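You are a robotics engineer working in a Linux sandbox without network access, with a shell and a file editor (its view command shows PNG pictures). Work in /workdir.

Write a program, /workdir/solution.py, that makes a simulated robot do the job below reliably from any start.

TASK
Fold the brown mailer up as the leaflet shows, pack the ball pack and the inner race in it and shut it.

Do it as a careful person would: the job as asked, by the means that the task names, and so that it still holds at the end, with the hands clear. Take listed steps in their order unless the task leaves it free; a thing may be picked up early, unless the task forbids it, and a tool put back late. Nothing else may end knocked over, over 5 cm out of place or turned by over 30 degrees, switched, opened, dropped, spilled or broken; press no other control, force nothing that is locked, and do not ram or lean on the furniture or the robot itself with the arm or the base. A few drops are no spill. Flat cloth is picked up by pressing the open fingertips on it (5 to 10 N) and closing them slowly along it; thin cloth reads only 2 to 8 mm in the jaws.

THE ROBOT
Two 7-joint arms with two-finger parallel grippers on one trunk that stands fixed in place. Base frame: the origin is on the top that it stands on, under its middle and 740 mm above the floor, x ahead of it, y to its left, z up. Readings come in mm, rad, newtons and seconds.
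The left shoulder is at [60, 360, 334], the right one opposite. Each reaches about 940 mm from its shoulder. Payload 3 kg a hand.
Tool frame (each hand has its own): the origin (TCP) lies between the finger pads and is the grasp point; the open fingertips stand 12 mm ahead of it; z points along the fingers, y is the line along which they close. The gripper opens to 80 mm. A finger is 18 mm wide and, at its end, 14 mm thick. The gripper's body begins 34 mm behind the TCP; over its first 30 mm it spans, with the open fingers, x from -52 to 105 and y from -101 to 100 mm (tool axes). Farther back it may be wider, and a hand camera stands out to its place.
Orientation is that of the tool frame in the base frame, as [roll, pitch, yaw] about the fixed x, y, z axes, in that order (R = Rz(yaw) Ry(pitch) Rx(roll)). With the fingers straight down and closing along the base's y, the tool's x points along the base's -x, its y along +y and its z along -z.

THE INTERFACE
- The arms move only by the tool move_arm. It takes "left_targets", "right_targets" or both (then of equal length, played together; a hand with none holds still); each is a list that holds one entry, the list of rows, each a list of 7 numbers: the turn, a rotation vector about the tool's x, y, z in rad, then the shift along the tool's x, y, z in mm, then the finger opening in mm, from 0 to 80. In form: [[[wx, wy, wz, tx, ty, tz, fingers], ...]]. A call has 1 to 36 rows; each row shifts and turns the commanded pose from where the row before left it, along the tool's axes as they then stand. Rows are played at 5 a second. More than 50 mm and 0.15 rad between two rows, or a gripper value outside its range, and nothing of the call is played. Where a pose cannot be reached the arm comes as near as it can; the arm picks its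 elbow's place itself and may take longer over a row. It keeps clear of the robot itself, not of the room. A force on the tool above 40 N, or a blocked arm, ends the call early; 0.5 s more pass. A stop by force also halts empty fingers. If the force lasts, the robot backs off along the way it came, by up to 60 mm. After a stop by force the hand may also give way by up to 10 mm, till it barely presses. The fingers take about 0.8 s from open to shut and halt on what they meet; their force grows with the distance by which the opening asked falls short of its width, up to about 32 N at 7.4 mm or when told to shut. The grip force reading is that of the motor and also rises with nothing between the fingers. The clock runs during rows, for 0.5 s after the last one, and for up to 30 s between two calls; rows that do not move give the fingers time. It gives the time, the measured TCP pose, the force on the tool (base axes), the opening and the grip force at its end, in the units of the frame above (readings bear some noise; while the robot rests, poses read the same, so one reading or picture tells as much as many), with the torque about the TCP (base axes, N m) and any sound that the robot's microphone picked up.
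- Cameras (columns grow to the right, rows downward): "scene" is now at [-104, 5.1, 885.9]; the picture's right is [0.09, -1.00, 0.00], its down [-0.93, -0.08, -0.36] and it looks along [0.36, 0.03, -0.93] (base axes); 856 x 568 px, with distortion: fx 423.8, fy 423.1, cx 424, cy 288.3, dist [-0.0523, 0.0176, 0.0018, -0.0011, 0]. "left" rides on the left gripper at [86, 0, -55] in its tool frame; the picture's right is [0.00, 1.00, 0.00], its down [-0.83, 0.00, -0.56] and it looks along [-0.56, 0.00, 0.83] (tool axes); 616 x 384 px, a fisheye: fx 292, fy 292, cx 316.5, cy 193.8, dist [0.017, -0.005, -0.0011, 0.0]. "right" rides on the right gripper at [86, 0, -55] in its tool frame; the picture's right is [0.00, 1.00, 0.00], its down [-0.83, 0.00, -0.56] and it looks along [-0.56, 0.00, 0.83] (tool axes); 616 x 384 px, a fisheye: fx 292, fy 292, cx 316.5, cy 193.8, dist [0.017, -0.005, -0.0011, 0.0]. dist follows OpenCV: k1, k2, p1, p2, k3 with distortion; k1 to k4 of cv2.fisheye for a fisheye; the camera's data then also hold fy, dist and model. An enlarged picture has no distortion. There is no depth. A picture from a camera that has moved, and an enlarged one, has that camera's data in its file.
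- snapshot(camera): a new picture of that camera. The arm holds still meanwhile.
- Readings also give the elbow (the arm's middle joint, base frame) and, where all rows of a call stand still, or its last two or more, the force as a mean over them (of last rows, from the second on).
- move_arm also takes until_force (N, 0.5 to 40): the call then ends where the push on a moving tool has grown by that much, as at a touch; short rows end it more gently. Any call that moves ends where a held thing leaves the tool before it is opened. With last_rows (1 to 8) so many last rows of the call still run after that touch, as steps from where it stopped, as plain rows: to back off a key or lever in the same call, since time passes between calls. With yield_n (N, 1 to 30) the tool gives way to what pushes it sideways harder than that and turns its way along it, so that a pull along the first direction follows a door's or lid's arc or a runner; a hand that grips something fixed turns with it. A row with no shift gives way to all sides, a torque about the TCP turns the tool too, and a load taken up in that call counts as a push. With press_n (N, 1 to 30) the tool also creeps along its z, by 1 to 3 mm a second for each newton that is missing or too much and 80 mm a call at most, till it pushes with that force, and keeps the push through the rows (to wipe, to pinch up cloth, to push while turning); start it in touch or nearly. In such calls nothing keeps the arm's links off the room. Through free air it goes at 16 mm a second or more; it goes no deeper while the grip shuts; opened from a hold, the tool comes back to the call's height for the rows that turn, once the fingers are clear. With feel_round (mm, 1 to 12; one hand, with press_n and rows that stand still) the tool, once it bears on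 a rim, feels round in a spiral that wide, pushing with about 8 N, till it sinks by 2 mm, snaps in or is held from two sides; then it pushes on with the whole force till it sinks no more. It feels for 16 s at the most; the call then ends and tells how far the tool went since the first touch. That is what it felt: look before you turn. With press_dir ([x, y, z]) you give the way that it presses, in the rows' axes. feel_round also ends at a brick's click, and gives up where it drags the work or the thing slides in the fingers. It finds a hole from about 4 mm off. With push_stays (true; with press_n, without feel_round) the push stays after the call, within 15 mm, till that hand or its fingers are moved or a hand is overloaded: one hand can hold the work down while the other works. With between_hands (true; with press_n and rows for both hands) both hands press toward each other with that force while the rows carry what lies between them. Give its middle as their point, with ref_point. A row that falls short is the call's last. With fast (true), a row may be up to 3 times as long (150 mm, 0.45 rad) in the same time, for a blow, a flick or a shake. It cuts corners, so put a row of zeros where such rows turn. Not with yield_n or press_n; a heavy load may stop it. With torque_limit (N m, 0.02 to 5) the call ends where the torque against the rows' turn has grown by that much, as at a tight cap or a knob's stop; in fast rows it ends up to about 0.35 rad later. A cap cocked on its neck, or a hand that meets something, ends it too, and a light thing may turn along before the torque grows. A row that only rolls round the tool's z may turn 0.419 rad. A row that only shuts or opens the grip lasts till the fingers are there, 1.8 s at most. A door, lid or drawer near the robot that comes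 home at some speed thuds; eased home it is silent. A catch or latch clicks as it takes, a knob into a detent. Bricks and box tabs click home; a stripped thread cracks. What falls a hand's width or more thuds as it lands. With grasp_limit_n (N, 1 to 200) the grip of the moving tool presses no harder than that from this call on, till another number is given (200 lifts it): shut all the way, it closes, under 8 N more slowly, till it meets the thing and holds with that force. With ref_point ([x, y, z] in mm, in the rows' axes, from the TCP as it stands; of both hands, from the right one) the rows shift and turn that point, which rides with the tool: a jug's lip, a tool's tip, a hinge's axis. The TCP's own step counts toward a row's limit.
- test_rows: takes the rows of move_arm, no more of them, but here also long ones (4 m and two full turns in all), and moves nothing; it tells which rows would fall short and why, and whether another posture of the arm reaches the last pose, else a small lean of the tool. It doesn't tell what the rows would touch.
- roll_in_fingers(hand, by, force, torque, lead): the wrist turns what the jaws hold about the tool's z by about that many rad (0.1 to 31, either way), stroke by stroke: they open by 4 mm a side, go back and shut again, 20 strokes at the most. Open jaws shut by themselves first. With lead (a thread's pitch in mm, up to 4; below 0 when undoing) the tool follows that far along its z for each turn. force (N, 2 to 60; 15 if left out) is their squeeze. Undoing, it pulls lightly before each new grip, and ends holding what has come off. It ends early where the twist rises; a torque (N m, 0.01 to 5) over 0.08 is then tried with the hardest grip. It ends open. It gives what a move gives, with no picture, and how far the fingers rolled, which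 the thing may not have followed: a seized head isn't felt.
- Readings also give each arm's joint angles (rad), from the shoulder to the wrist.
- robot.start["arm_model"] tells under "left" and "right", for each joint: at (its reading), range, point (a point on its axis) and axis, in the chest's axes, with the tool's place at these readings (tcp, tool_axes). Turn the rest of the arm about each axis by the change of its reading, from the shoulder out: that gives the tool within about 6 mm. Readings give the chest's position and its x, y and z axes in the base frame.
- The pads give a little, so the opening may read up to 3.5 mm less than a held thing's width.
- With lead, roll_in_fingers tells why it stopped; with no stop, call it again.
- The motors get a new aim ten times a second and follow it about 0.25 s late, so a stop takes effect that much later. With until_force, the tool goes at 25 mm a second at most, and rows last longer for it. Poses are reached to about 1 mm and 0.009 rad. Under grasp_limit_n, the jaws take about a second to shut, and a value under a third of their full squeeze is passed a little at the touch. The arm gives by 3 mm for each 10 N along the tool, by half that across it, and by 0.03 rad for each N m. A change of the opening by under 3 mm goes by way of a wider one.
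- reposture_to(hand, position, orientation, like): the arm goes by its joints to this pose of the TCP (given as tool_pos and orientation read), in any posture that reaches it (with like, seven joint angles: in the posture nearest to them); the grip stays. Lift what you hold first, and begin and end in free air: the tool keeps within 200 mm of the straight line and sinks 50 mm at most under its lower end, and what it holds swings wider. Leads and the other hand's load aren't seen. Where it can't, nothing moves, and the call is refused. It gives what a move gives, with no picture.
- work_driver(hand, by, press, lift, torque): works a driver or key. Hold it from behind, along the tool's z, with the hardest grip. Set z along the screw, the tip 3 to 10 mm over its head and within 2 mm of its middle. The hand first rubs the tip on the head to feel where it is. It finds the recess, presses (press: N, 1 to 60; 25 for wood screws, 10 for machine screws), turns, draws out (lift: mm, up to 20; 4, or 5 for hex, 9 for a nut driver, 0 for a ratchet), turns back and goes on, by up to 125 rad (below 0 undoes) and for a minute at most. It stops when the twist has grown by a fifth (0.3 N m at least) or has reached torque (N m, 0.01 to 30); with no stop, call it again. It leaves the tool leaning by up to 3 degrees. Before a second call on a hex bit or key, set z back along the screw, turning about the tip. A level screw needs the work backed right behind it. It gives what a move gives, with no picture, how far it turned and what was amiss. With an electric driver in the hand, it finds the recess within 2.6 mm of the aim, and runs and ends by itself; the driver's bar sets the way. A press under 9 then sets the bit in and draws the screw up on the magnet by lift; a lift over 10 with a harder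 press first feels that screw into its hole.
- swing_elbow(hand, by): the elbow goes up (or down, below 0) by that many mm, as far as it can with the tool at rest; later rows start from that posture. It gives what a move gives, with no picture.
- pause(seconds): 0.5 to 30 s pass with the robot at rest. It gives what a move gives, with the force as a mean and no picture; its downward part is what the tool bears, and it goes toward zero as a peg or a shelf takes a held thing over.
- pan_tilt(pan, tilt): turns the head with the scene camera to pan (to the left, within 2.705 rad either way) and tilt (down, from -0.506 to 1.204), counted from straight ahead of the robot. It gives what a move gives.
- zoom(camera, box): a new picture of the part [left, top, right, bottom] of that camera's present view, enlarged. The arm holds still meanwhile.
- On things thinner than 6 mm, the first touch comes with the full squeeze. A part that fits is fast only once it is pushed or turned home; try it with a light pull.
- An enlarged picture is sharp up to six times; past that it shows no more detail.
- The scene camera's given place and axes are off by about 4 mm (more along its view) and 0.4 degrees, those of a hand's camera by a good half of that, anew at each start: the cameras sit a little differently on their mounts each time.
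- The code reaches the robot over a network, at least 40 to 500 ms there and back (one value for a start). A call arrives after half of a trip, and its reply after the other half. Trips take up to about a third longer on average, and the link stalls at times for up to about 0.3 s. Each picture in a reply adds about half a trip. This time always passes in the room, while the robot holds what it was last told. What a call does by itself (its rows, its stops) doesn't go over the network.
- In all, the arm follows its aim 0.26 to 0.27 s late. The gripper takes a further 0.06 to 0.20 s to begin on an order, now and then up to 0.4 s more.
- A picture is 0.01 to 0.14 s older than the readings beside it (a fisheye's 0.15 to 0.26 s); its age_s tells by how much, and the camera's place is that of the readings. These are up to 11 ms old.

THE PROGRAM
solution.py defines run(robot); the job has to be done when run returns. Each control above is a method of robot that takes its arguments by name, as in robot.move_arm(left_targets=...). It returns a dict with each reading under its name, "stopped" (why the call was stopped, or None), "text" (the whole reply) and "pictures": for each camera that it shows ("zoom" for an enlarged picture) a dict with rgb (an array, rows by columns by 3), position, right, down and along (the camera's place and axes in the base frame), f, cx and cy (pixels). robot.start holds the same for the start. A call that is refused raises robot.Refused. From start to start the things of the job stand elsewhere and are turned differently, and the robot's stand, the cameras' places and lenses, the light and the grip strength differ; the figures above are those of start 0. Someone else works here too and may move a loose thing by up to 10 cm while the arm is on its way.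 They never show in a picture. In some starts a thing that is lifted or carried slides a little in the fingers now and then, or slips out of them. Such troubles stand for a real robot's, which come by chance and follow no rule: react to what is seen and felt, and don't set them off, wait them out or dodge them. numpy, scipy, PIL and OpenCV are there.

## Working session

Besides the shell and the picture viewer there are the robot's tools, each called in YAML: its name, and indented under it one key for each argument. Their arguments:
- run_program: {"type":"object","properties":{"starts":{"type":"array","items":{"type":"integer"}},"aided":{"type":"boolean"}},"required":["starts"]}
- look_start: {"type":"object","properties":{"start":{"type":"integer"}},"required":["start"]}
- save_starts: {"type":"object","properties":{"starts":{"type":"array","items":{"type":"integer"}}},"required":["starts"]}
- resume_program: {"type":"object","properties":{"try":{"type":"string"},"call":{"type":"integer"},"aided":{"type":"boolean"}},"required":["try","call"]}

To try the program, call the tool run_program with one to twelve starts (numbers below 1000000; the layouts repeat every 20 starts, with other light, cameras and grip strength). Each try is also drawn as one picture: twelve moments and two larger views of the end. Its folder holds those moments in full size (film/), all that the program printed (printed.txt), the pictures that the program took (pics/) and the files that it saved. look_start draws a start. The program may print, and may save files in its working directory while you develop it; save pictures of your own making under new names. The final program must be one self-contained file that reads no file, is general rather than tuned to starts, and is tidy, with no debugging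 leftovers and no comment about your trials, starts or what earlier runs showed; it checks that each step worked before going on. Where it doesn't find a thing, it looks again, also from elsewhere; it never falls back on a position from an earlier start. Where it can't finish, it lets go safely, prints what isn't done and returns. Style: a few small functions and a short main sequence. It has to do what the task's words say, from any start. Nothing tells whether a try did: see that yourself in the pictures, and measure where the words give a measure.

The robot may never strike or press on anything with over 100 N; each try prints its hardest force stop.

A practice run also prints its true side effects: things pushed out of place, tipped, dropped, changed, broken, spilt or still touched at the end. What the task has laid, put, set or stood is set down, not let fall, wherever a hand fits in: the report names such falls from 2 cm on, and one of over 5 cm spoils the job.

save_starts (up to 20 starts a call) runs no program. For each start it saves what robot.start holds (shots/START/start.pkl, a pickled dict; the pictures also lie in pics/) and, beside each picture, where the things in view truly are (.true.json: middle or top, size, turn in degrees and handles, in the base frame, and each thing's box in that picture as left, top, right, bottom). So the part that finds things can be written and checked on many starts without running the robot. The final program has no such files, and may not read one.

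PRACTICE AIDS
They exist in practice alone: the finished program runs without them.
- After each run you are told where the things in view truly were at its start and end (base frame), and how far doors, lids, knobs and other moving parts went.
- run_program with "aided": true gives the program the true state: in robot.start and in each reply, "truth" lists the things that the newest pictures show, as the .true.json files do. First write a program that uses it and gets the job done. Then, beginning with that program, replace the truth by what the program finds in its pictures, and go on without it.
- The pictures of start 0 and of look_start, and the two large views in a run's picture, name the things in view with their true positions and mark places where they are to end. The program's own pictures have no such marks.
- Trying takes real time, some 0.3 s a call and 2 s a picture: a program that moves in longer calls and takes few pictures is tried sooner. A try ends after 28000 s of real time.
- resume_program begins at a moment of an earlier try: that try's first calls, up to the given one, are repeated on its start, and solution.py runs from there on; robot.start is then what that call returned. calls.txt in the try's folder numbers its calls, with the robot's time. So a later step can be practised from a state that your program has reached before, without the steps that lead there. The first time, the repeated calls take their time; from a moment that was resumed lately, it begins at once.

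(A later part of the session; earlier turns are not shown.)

```bash
cd /workdir; ls; echo ------; cat solution.py; echo ------; cat dev/core.py
```

```text
dev
pics
runs
shots
solution.py
start0
------
import sys; sys.path.insert(0,'/workdir/dev')
from drive import *
def run(robot):
    arms=Arms(Spy(robot)); eyes=TrueEyes(arms,400)
    try:
        rest(arms,LEFT,RIGHT)
        b=bring_to_edge(arms,eyes)
        raise_front_wall(arms,b); turn_round(arms,eyes,eyes.flat_blank())
        raise_back_wall(arms,eyes.box())
        eyes.box()
    except Failed as e: print('FAILED',e)
------
import numpy as np
import cv2
from scipy.spatial.transform import Rotation

X, Y, Z = np.eye(3)
LEFT, RIGHT = 1, -1
NAME = {LEFT: "left", RIGHT: "right"}
DOWN = np.diag([-1.0, 1.0, -1.0])
CELL = 535


class Failed(Exception):
    """A step did not do what it should."""


def vec(*v):
    return np.array(v, float)


def rot(axis, degrees):
    return Rotation.from_rotvec(np.radians(degrees) * axis).as_matrix()


def lean(azimuth, pitch):
    """Fingers down, the wrist leaning by pitch toward azimuth, the camera on the other side."""
    return rot(Z, azimuth) @ rot(Y, pitch) @ DOWN


def between(a, b, step, turn):
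    """Poses on the straight way from pose a to pose b, without a."""
    w = Rotation.from_matrix(a[1].T @ b[1]).as_rotvec()
    n = int(max(1, np.ceil(np.linalg.norm(b[0] - a[0]) / step), np.ceil(np.linalg.norm(w) / turn)))
    return [(a[0] + (b[0] - a[0]) * k / n, a[1] @ Rotation.from_rotvec(w * k / n).as_matrix())
            for k in range(1, n + 1)]


class Place:
    """A level frame on the table."""

    def __init__(self, x, y, heading):
        self.at, self.heading, self.axes = vec(x, y, 0), (heading + 180) % 360 - 180, rot(Z, heading)

    def point(self, *p):
        return self.at + self.axes @ np.ravel(p)

    def local(self, p):
        return (p - self.at) @ self.axes

    def pose(self, p, axes):
        return self.point(p), self.axes @ axes

    def turned(self, degrees):
        return Place(*self.at[:2], self.heading + degrees)


class Chain:
    """The links of one arm, worked out for many postures at once."""

    def __init__(self, start, hand):
        model, chest = start["arm_model"][NAME[hand]], np.array(start["chest position"])
        self.hand, self.at, self.axis = hand, np.array(model["at"]), np.array(model["axis"])
        self.point, self.tcp = model["point"] + chest, model["tcp"] + chest
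        self.tool, (self.low, self.high) = np.array(model["tool_axes"]).T, np.array(model["range"]).T

    def place(self, q):
        turn, shift, points, axes = np.tile(np.eye(3), (len(q), 1, 1)), 0, [], []
        for j in range(7):
            points.append(turn @ self.point[j] + shift)
            axes.append(turn @ self.axis[j])
            turn = turn @ Rotation.from_rotvec(np.outer(q[:, j] - self.at[j], self.axis[j])).as_matrix()
            shift = points[-1] - turn @ self.point[j]
        return np.stack(points, 1), np.stack(axes, 1), turn @ self.tcp + shift, turn @ self.tool

    def follow(self, q, pose, steps):
        """Goes to a pose with the least turning of the joints, as the arm itself does."""
        for _ in range(steps):
            points, axes, p, tool = self.place(q)
            miss = np.hstack([(pose[0] - p) / 300, Rotation.from_matrix(pose[1] @ tool.transpose(0, 2, 1)).as_rotvec()])
            jacobian = np.concatenate([np.cross(axes, p[:, None] - points) / 300, axes], 2)
            change = jacobian @ np.linalg.solve(jacobian.transpose(0, 2, 1) @ jacobian + 1e-4 * np.eye(6), miss[..., None])
            q = q + change[..., 0] / np.maximum(1, abs(change).max(1) / 0.4)
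        return q, np.linalg.norm(miss, axis=1)

    def balls(self, q):
        """Middles and radii of balls that fill the arm, from the upper arm to the hand."""
        points, axes, p, tool = self.place(q)
        elbow, wrist, flange = points[:, 3], points[:, 4], points[:, 6]
        fore = axes[:, 4] * np.sign(((wrist - elbow) * axes[:, 4]).sum(1, keepdims=True))
        bulge = 70 * axes[:, 5]
        middles = [(points[:, 1] + points[:, 2]) / 2, points[:, 2], elbow, wrist - 300 * fore, wrist - 170 * fore + bulge,
                   wrist + bulge, wrist, flange - 130 * tool[..., 2], flange - 30 * tool[..., 2]]
        middles += [p + tool @ v for v in ([0, 75, -62], [0, -75, -62], [0, 0, -55], [94, 0, -66])]
        return np.stack(middles, 1), vec(65, 65, 85, 62, 50, 48, 55, 50, 48, 28, 28, 40, 24)

    def room(self, q, others):
        """The least clearance, in mm, to the joints' stops, the cell, the mast and the other arm."""
        middles, radii = self.balls(q)
        x, y, z = np.moveaxis(middles, 2, 0)
        foot = np.hypot(np.hypot(x - self.point[0, 0], abs(y) - abs(self.point[0, 1])), np.maximum(z - 334, 0))
        gaps = [CELL - abs(y) - radii, np.hypot(x, y) - 55 - radii, np.maximum(x + 96, z - 400) - radii,
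                (np.maximum(z, x - 412) - radii)[:, :9] + 10, (foot - 80 - radii)[:, 3:], y[:, 2:3] * self.hand - 190,
                150 * np.minimum(q - self.low, self.high - q) - 10,
                (np.linalg.norm(middles[:, :, None] - others[0], axis=3) - radii[:, None] - others[1]).min(2)]
        return np.hstack(gaps).min(1)

    def best_posture(self, now, poses, others):
        """The posture at the first pose that leaves most room on the way there and through the other poses."""
        seeds = np.random.default_rng(0).uniform([-1.3, 0, -1.3, 1.8, -1.4, 0.3, -3.4], [1.6, 0.8, 1.6, 2.8, 1.4, 1.8, 1.9], (160, 7))
        first, miss = self.follow(np.vstack([now, seeds]), poses[0], 25)
        first = first[miss < 0.003]
        if not len(first):
            raise Failed("a pose is out of reach")
        room, start = np.full(len(first), 45.0), self.place(now[None])[2]
        for share in np.linspace(0.15, 1, 7):
            q = now + share * (first - now)
            astray = np.linalg.norm(self.place(q)[2] - start - share * (poses[0][0] - start), axis=1)
            room = np.minimum.reduce([room, self.room(q, others) + 40 * (1 - share), 110 - astray])
        q = first
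        for a, b in zip(poses, poses[1:]):
            for pose in between(a, b, 40, 0.2):
                q, miss = self.follow(q, pose, 3)
                room = np.minimum.reduce([room, self.room(q, others), 45 - 3000 * np.maximum(miss - 0.003, 0)])
        return first[np.argmax(room - 2 * np.linalg.norm(first - now, axis=1) - 3 * abs(first[:, 2]))]


class Arms:
    """Keeps the commanded poses and plays ways through (position, axes[, opening]) stops."""

    def __init__(self, robot):
        self.robot, self.reading = robot, robot.start
        self.chain = {h: Chain(robot.start, h) for h in NAME}
        self.aim = {h: self.pose(h) for h in NAME}
        self.opening = {h: float(np.clip(self.read(h, "finger_gap"), 0, 80)) for h in NAME}

    def read(self, hand, what):
        return np.array(self.reading[f"{NAME[hand]}_{what}"], float)

    def pose(self, hand):
        return self.read(hand, "tool_pos"), Rotation.from_euler("xyz", self.read(hand, "orientation")).as_matrix()

    def rows(self, hand, stops, step, turn):
        rows = []
        for stop in stops:
            way = between(self.aim[hand], stop, step, turn)
            opening = stop[2] if len(stop) > 2 else self.opening[hand]
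            for k, (p, axes) in enumerate(way, 1):
                p0, axes0 = self.aim[hand]
                gap = self.opening[hand] + (opening - self.opening[hand]) * k / len(way)
                rows.append([*Rotation.from_matrix(axes0.T @ axes).as_rotvec(), *(p - p0) @ axes0, gap])
                self.aim[hand] = p, axes
            self.opening[hand] = opening
        return np.array(rows)

    def play(self, ways, step=40, turn=0.13, **options):
        """Returns whether a touch that was asked for ended the move."""
        rows = {h: self.rows(h, stops, step, turn) for h, stops in ways.items()}
        count = max(map(len, rows.values()))
        for h, r in rows.items():
            rows[h] = np.vstack([r] + [r[-1] * np.eye(7)[6]] * (count - len(r)))
        for k in range(0, count, 36):
            targets = {f"{NAME[h]}_targets": [r[k:k + 36].tolist()] for h, r in rows.items()}
            self.reading = self.robot.move_arm(**targets, **options)
            stopped = self.reading["stopped"] or ("out of reach" if "out of reach" in self.reading["text"] else None)
            if stopped:
                break
        for h in NAME:
            if stopped or h not in ways or "press_n" in options:
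                self.aim[h] = self.pose(h)
        if stopped and "as much as was asked" not in stopped:
            raise Failed(stopped)
        return bool(stopped)

    def go(self, hand, *stops, **options):
        return self.play({hand: stops}, **options)

    def shifted(self, hand, *by):
        return self.aim[hand][0] + np.ravel(by), self.aim[hand][1]

    def fingers(self, hand, opening, **options):
        self.go(hand, *[(*self.aim[hand], opening)] * 4, **options)
        return float(self.read(hand, "finger_gap"))

    def touch_down(self, hand, depth, force=2.5):
        if not self.go(hand, self.shifted(hand, 0, 0, -depth), step=0.7, until_force=force):
            raise Failed("nothing under the fingers")

    def press(self, hand, force):
        down = self.aim[hand][1].T @ -Z
        self.go(hand, *[self.aim[hand]] * 6, press_n=force, press_dir=down.tolist(), push_stays=True)

    def prepare(self, hand, pose, *later):
        """Goes to a pose through free air, in a posture that suits the later ones."""
        others = self.chain[-hand].balls(self.read(-hand, "joint angles")[None])
        like = self.chain[hand].best_posture(self.read(hand, "joint angles"), [pose, *later], others)
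        self.reading = self.robot.reposture_to(
            hand=NAME[hand], position=pose[0].tolist(), like=like.tolist(),
            orientation=Rotation.from_matrix(pose[1]).as_euler("xyz").tolist())
        self.aim = {h: self.pose(h) for h in NAME}


def fingertip(axes, toward, opening=0):
    """From the TCP to the fingers' corner that stands out most in a direction."""
    side = np.tanh(6 * (toward @ axes))
    return axes @ vec(8 * side[0], (13 + opening / 2) * side[1], 11.5)
```

```bash
cd /workdir; cat dev/job.py; echo ------; cat dev/drive.py; echo -----; cat dev/lg.sh
```

```text
from core import *

FRONT, SIDE, WALL = 56.5, 93.0, 65.0


def rest(arms, *hands):
    for hand in hands:
        arms.prepare(hand, (vec(540, 290 * hand, 330), DOWN))


def nudge(arms, blank, side, degrees):
    """Pushes one side flap forward by its back edge, so that the blank swings about its other side."""
    hand, edge, pivot = -side, vec(-53.5, 178 * side, 0), vec(-68, -99 * side, 0)
    start = blank.point(edge - 16 * X)
    axes = lean(hand * np.interp(abs(start[1]), [100, 180], [0, 25]), 40)
    tip = fingertip(axes, -Z)
    start = start - tip
    arms.prepare(hand, (start + vec(170, 0, 130), axes), (start, axes), (start + 200 * X, axes))
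    arms.go(hand, (start + 30 * Z, axes, 0), (start + 5 * Z, axes))
    arms.touch_down(hand, 9, force=2)
    height = (arms.aim[hand][0][2] + 0.9 + tip[2]) * Z
    way = [arms.shifted(hand, 0, 0, 0.9)]
    for a in np.linspace(0, degrees, 2 + int(degrees / 3)):
        way.append((blank.point(pivot + rot(Z, -side * a) @ (edge - 5 * X - pivot)) - tip + height, axes))
    arms.go(hand, *way, step=9)
    arms.go(hand, arms.shifted(hand, -6, 0, 12), arms.shifted(hand, 80, 0, 190))
    rest(arms, hand)


def bring_to_edge(arms, eyes):
    """Walks the flat blank forward till its front wall juts out over the table's edge."""
    for _ in range(7):
        blank = eyes.flat_blank()
        short = eyes.edge - 62 - 68 - blank.point(-68, 0, 0)[0]
        if short < 18 and abs(blank.heading) < 12:
            return blank
        swing = max(np.degrees(short / 99), abs(blank.heading))
        beyond = min((swing - abs(blank.heading)) / 2, 24)
        nudge(arms, blank, LEFT if blank.heading > 0 else RIGHT, abs(blank.heading) + (beyond if beyond > 5 else 2 * beyond))
    raise Failed("the blank did not come to the table's edge")


def hold_down(arms, hand, place, point, axes, force=22):
    p, axes = place.pose(point, axes)
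    p = p - fingertip(axes, -Z)
    arms.prepare(hand, (p + 110 * Z, axes), (p, axes))
    arms.go(hand, (p + 90 * Z, axes, 0), (p + 5 * Z, axes))
    arms.touch_down(hand, 9)
    arms.press(hand, force)


def raise_front_wall(arms, blank):
    hand = LEFT if blank.at[1] > 0 else RIGHT

    def behind(angle, radius=54):
        axes = lean(33 * hand, np.interp(angle, [30, 90, 150], [85, 60, 25]))
        swing = blank.axes @ rot(Y, -angle)
        spot = blank.point(FRONT, 66 * hand, 1.5) + swing @ vec(radius, 0, -1.5)
        return spot - fingertip(axes, swing @ vec(-0.2, 0, 1)), axes

    hold_down(arms, -hand, blank, (-24, -58 * hand, 3), rot(X, -5 * hand) @ lean(0, -6), force=26)
    p, axes = behind(0)
    arms.prepare(hand, (p + vec(60, 40 * hand, 130), axes), *map(behind, range(0, 141, 35)))
    arms.go(hand, (p + vec(45, 30 * hand, -10), axes, 0), (p - 8 * Z, axes))
    arms.go(hand, *map(behind, np.arange(0, 141, 5)))
    arms.go(hand, *map(behind, np.arange(132, 60, -12)), (behind(66)[0] + vec(40, 30 * hand, 90), behind(66)[1]))
    arms.go(-hand, arms.shifted(-hand, 0, 0, 110))
    rest(arms, hand, -hand)


def wall_grip(box, hand):
    """The pose that holds the upright front wall by its top. The box's x points to its lid."""
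    return box.pose((-FRONT, 42 * hand, 50), lean(-90 * hand, -10))


def grip_front_wall(arms, hand, box, *goals):
    """Grips the standing front wall and slides the box by it through the given places."""
    way = [Place(*box.point(-12, 0, 0)[:2], box.heading)]
    for goal in goals:
        last, turn = way[-1], (goal.heading - way[-1].heading + 180) % 360 - 180
        count = 1 + int(max(abs(turn) / 6, np.linalg.norm(goal.at - last.at) / 18))
        way += [Place(*(last.at + k * (goal.at - last.at))[:2], last.heading + k * turn) for k in np.arange(1, count + 1) / count]
    way = [wall_grip(place, hand) for place in way]
    p, axes = way[0]
    arms.prepare(hand, (p + 80 * Z, axes), *way)
    arms.go(hand, (p + 60 * Z, axes, 50), (p, axes))
    if not 0.5 < arms.fingers(hand, 0) < 6:
        raise Failed("the front wall is not in the fingers")
    arms.go(hand, *way)


def let_go(arms, hand):
    p, axes = arms.aim[hand]
    arms.go(hand, (p, axes, 25), (p, axes, 50), (p, axes), (p, axes), (p + 80 * Z, axes))


def turn_round(arms, eyes, blank):
    x = eyes.edge - 105
    grip_front_wall(arms, RIGHT, blank.turned(180), Place(x + 25, 0, 170), Place(x + 25, 0, 90), Place(x, 60, 0))
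    let_go(arms, RIGHT)


def raise_back_wall(arms, box):
    def behind(angle):
        azimuth, pitch, radius, y = (np.interp(angle, [85, 130], v) for v in ([70, 40], [85, 50], [135, 85], [120, 70]))
        swing, axes = rot(Y, -angle), lean(azimuth, pitch)
        spot = vec(FRONT, y, 1.5) + swing @ vec(radius, 0, -1.5)
        return box.pose(spot - fingertip(axes, swing @ vec(0, -0.2, 1)), axes)

    hold_down(arms, RIGHT, box, (-10, -30, 3), DOWN)
    p, axes = behind(0)
    arms.prepare(LEFT, (p + vec(50, 30, 140), axes), *map(behind, range(0, 146, 20)))
    arms.go(LEFT, (p + vec(30, 40, -25), axes, 0), (p - 25 * Z, axes))
    arms.go(LEFT, *map(behind, [*range(0, 86, 5), *range(80, 35, -10)]))
    arms.go(RIGHT, arms.shifted(RIGHT, 0, 0, 110))
    hold_down(arms, RIGHT, box, (0, -200, 3), rot(Y, 12) @ lean(90, 0))
    arms.go(LEFT, *map(behind, range(45, 146, 5)))
    arms.go(LEFT, *map(behind, range(140, 55, -10)))
    arms.go(LEFT, arms.shifted(LEFT, 60, 60, 20))
    arms.go(RIGHT, arms.shifted(RIGHT, 0, 0, 110))


def station(eyes, side):
    return Place(eyes.edge - 70, 0, -35 * side)


def fold_ear(arms, hand, box, end, slant):
    """end: 1 at the back wall, -1 at the front wall. slant: how far that wall stands out at the fingers' height."""
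    axes = lean(90 * hand, 55)

    def at(inward, y, opening=0, z=19):
        """Puts the middle of the fingertips there; inward counts from the wall."""
        return (*box.pose(vec(end * (FRONT + slant - inward), y * hand, z) - 12 * axes[:, 2], axes), opening)

    arms.go(hand, at(-36, 185, z=60), at(-36, 165), at(-30, 134))
    arms.go(hand, at(-12, 134), at(5, 130), at(18, 120), at(26, 105), at(24, 99), step=8)
    arms.go(hand, at(17, 99, 16), at(9, 99, 32), at(9, 99, 32), at(10, 76, 30), at(7, 76, 18), at(4, 76, 11), at(4, 76, 11), at(4, 76, 11), step=8)
    arms.go(hand, at(4, 76, 20), at(7, 76, 34), at(7, 110, 34), step=12)
    arms.go(hand, at(7, 185, z=60))


def fold_ears(arms, hand, box):
    arms.prepare(hand, *[box.pose(p, lean(90 * hand, 55)) for p in ((0, 215 * hand, 130), (-55, 85 * hand, 26), (55, 85 * hand, 26))])
    fold_ear(arms, hand, box, -1, 0)
    fold_ear(arms, hand, box, 1, 5)


def raise_side(arms, hand, box):
    def under(angle):
        axes, swing = lean(90 * hand, 60), rot(X, hand * angle)
        spot = vec(0, SIDE * hand, 1.5) + swing @ vec(0, 115 * hand, -1.5 - np.interp(angle, [0, 30], [14, 0]))
        return box.pose(spot - fingertip(axes, rot(X, hand * 60) @ Z), axes)

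    p, axes = under(0)
    arms.prepare(hand, box.pose((0, 265 * hand, 110), axes), *map(under, (0, 50, 100)))
    arms.go(hand, (p - 35 * axes[:, 2] + box.axes @ vec(0, 15 * hand, -20), axes, 0), (p - 6 * Z, axes))
    arms.go(hand, *map(under, range(0, 101, 5)))
    arms.go(hand, *map(under, range(90, 35, -10)), box.pose((0, 265 * hand, 130), lean(90 * hand, 60)))


def roll_side(arms, hand, box):
    def at(y, z, opening=80):
        """Puts the middle of the inner fingertip there."""
        return (*box.pose((-6, (y + 7 + opening / 2) * hand, z + 12), DOWN), opening)

    arms.prepare(hand, at(225, 150), at(50, 80), at(76, 32, 11))
    arms.go(hand, at(225, 130), at(215, 85), at(180, 88), at(150, 104), at(120, 113), at(100, 115), step=20)
    arms.go(hand, at(85, 113), at(70, 105), at(58, 92), at(52, 78), at(50, 64), at(52, 50, 70), at(56, 38, 50), at(60, 32, 36), step=7)
    arms.go(hand, at(66, 32, 23), at(72, 32, 16), at(76, 32, 11), step=3)
    arms.fingers(hand, 0)
    arms.go(hand, at(62, 32, 40), at(62, 32, 40), at(62, 130, 40))
------
import sys,os,traceback; sys.path.insert(0,'/workdir/dev')
from job import *
import job, core, lib
np.set_printoptions(precision=1,suppress=True,linewidth=200)
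class Spy:
    """logs each call"""
    def __init__(s,robot,level=1): s.r=robot; s.start=robot.start; s.n=0; s.Refused=robot.Refused; s.level=level; s.last=robot.start
    def __getattr__(s,name):
        f=getattr(s.r,name)
        def call(**kw):
            r=f(**kw); s.n+=1; s.last=r
            st=[x.name for x in traceback.extract_stack() if x.filename.endswith('job.py')]; ln=[x.lineno for x in traceback.extract_stack() if x.filename.endswith('job.py')]
            hs=[h for h in ('left','right') if h+'_targets' in kw or kw.get('hand')==h]
            t=' '.join('%s p%s F%s g%.1f q%s'%(h[0],np.round(r[h+'_tool_pos']).astype(int).tolist(),np.round(r[h+'_force']).astype(int).tolist(),r[h+'_finger_gap'],np.round(r[h+'_joint angles'],1).tolist()) for h in hs).replace(', ',',')
            txt=r.get('text','') or ''; snd=[l for l in txt.split('\n') if 'sound' in l.lower() or 'heard' in l.lower() or 'short' in l.lower() or 'not reach' in l.lower()]
            with open('log.txt','a') as o: print(s.n,'%.0f'%r.get('time',0),name[:4],'%s:%s'%(st[-1][:12],ln[-1]) if st else '',t,(r.get('stopped') or '')[-60:],*snd,'|',brief(r),file=o)
            return r
        return call
SH={'front wall':'F','back wall':'B','lid':'L','tuck':'T','tuck flap':'T','front ear':'fe','back ear':'be','outer wall':'o','wall top':'t','inner wall':'i','lid wing':'w'}
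def brief(r):
    T=lib.truth(r); out=[]
    for n,t in T.items():
        if 'now' in t and abs(t['now'])>=2.5:
            w=n.split(); out.append((w[0][0]+SH.get(' '.join(w[1:]),n) if w[0] in('left','right') else SH.get(n,n))+'%.0f'%t['now'])
    b=T.get('base')
    return ' '.join(out)+(' @%.0f,%.0f,%.0f y%.0f t%.0f'%(*b['centre'],b['yaw']%360,b['tilt']) if b else '')
EDGE={}
class TrueEyes:
    def __init__(s,arms,edge=400): s.arms=arms; s.edge=edge
    def flat_blank(s):
        r=s.arms.robot.snapshot(camera='scene'); B=lib.fitbox(r) if max([abs(t.get('now',0)) for t in lib.truth(r).values()])<3 else lib.truebox(r)
        return Place(B.o[0],B.o[1],np.degrees(np.arctan2(B.R[1,0],B.R[0,0])))
    def box(s): return s.flat_blank().turned(180)
-----
#!/bin/bash
# lg.sh [from] [to] : log of the newest run
d=$(ls -d /workdir/runs/* | tail -1); echo $d; sed -n "${1:-1},${2:-\$}p" $d/log.txt | cut -c1-330
```

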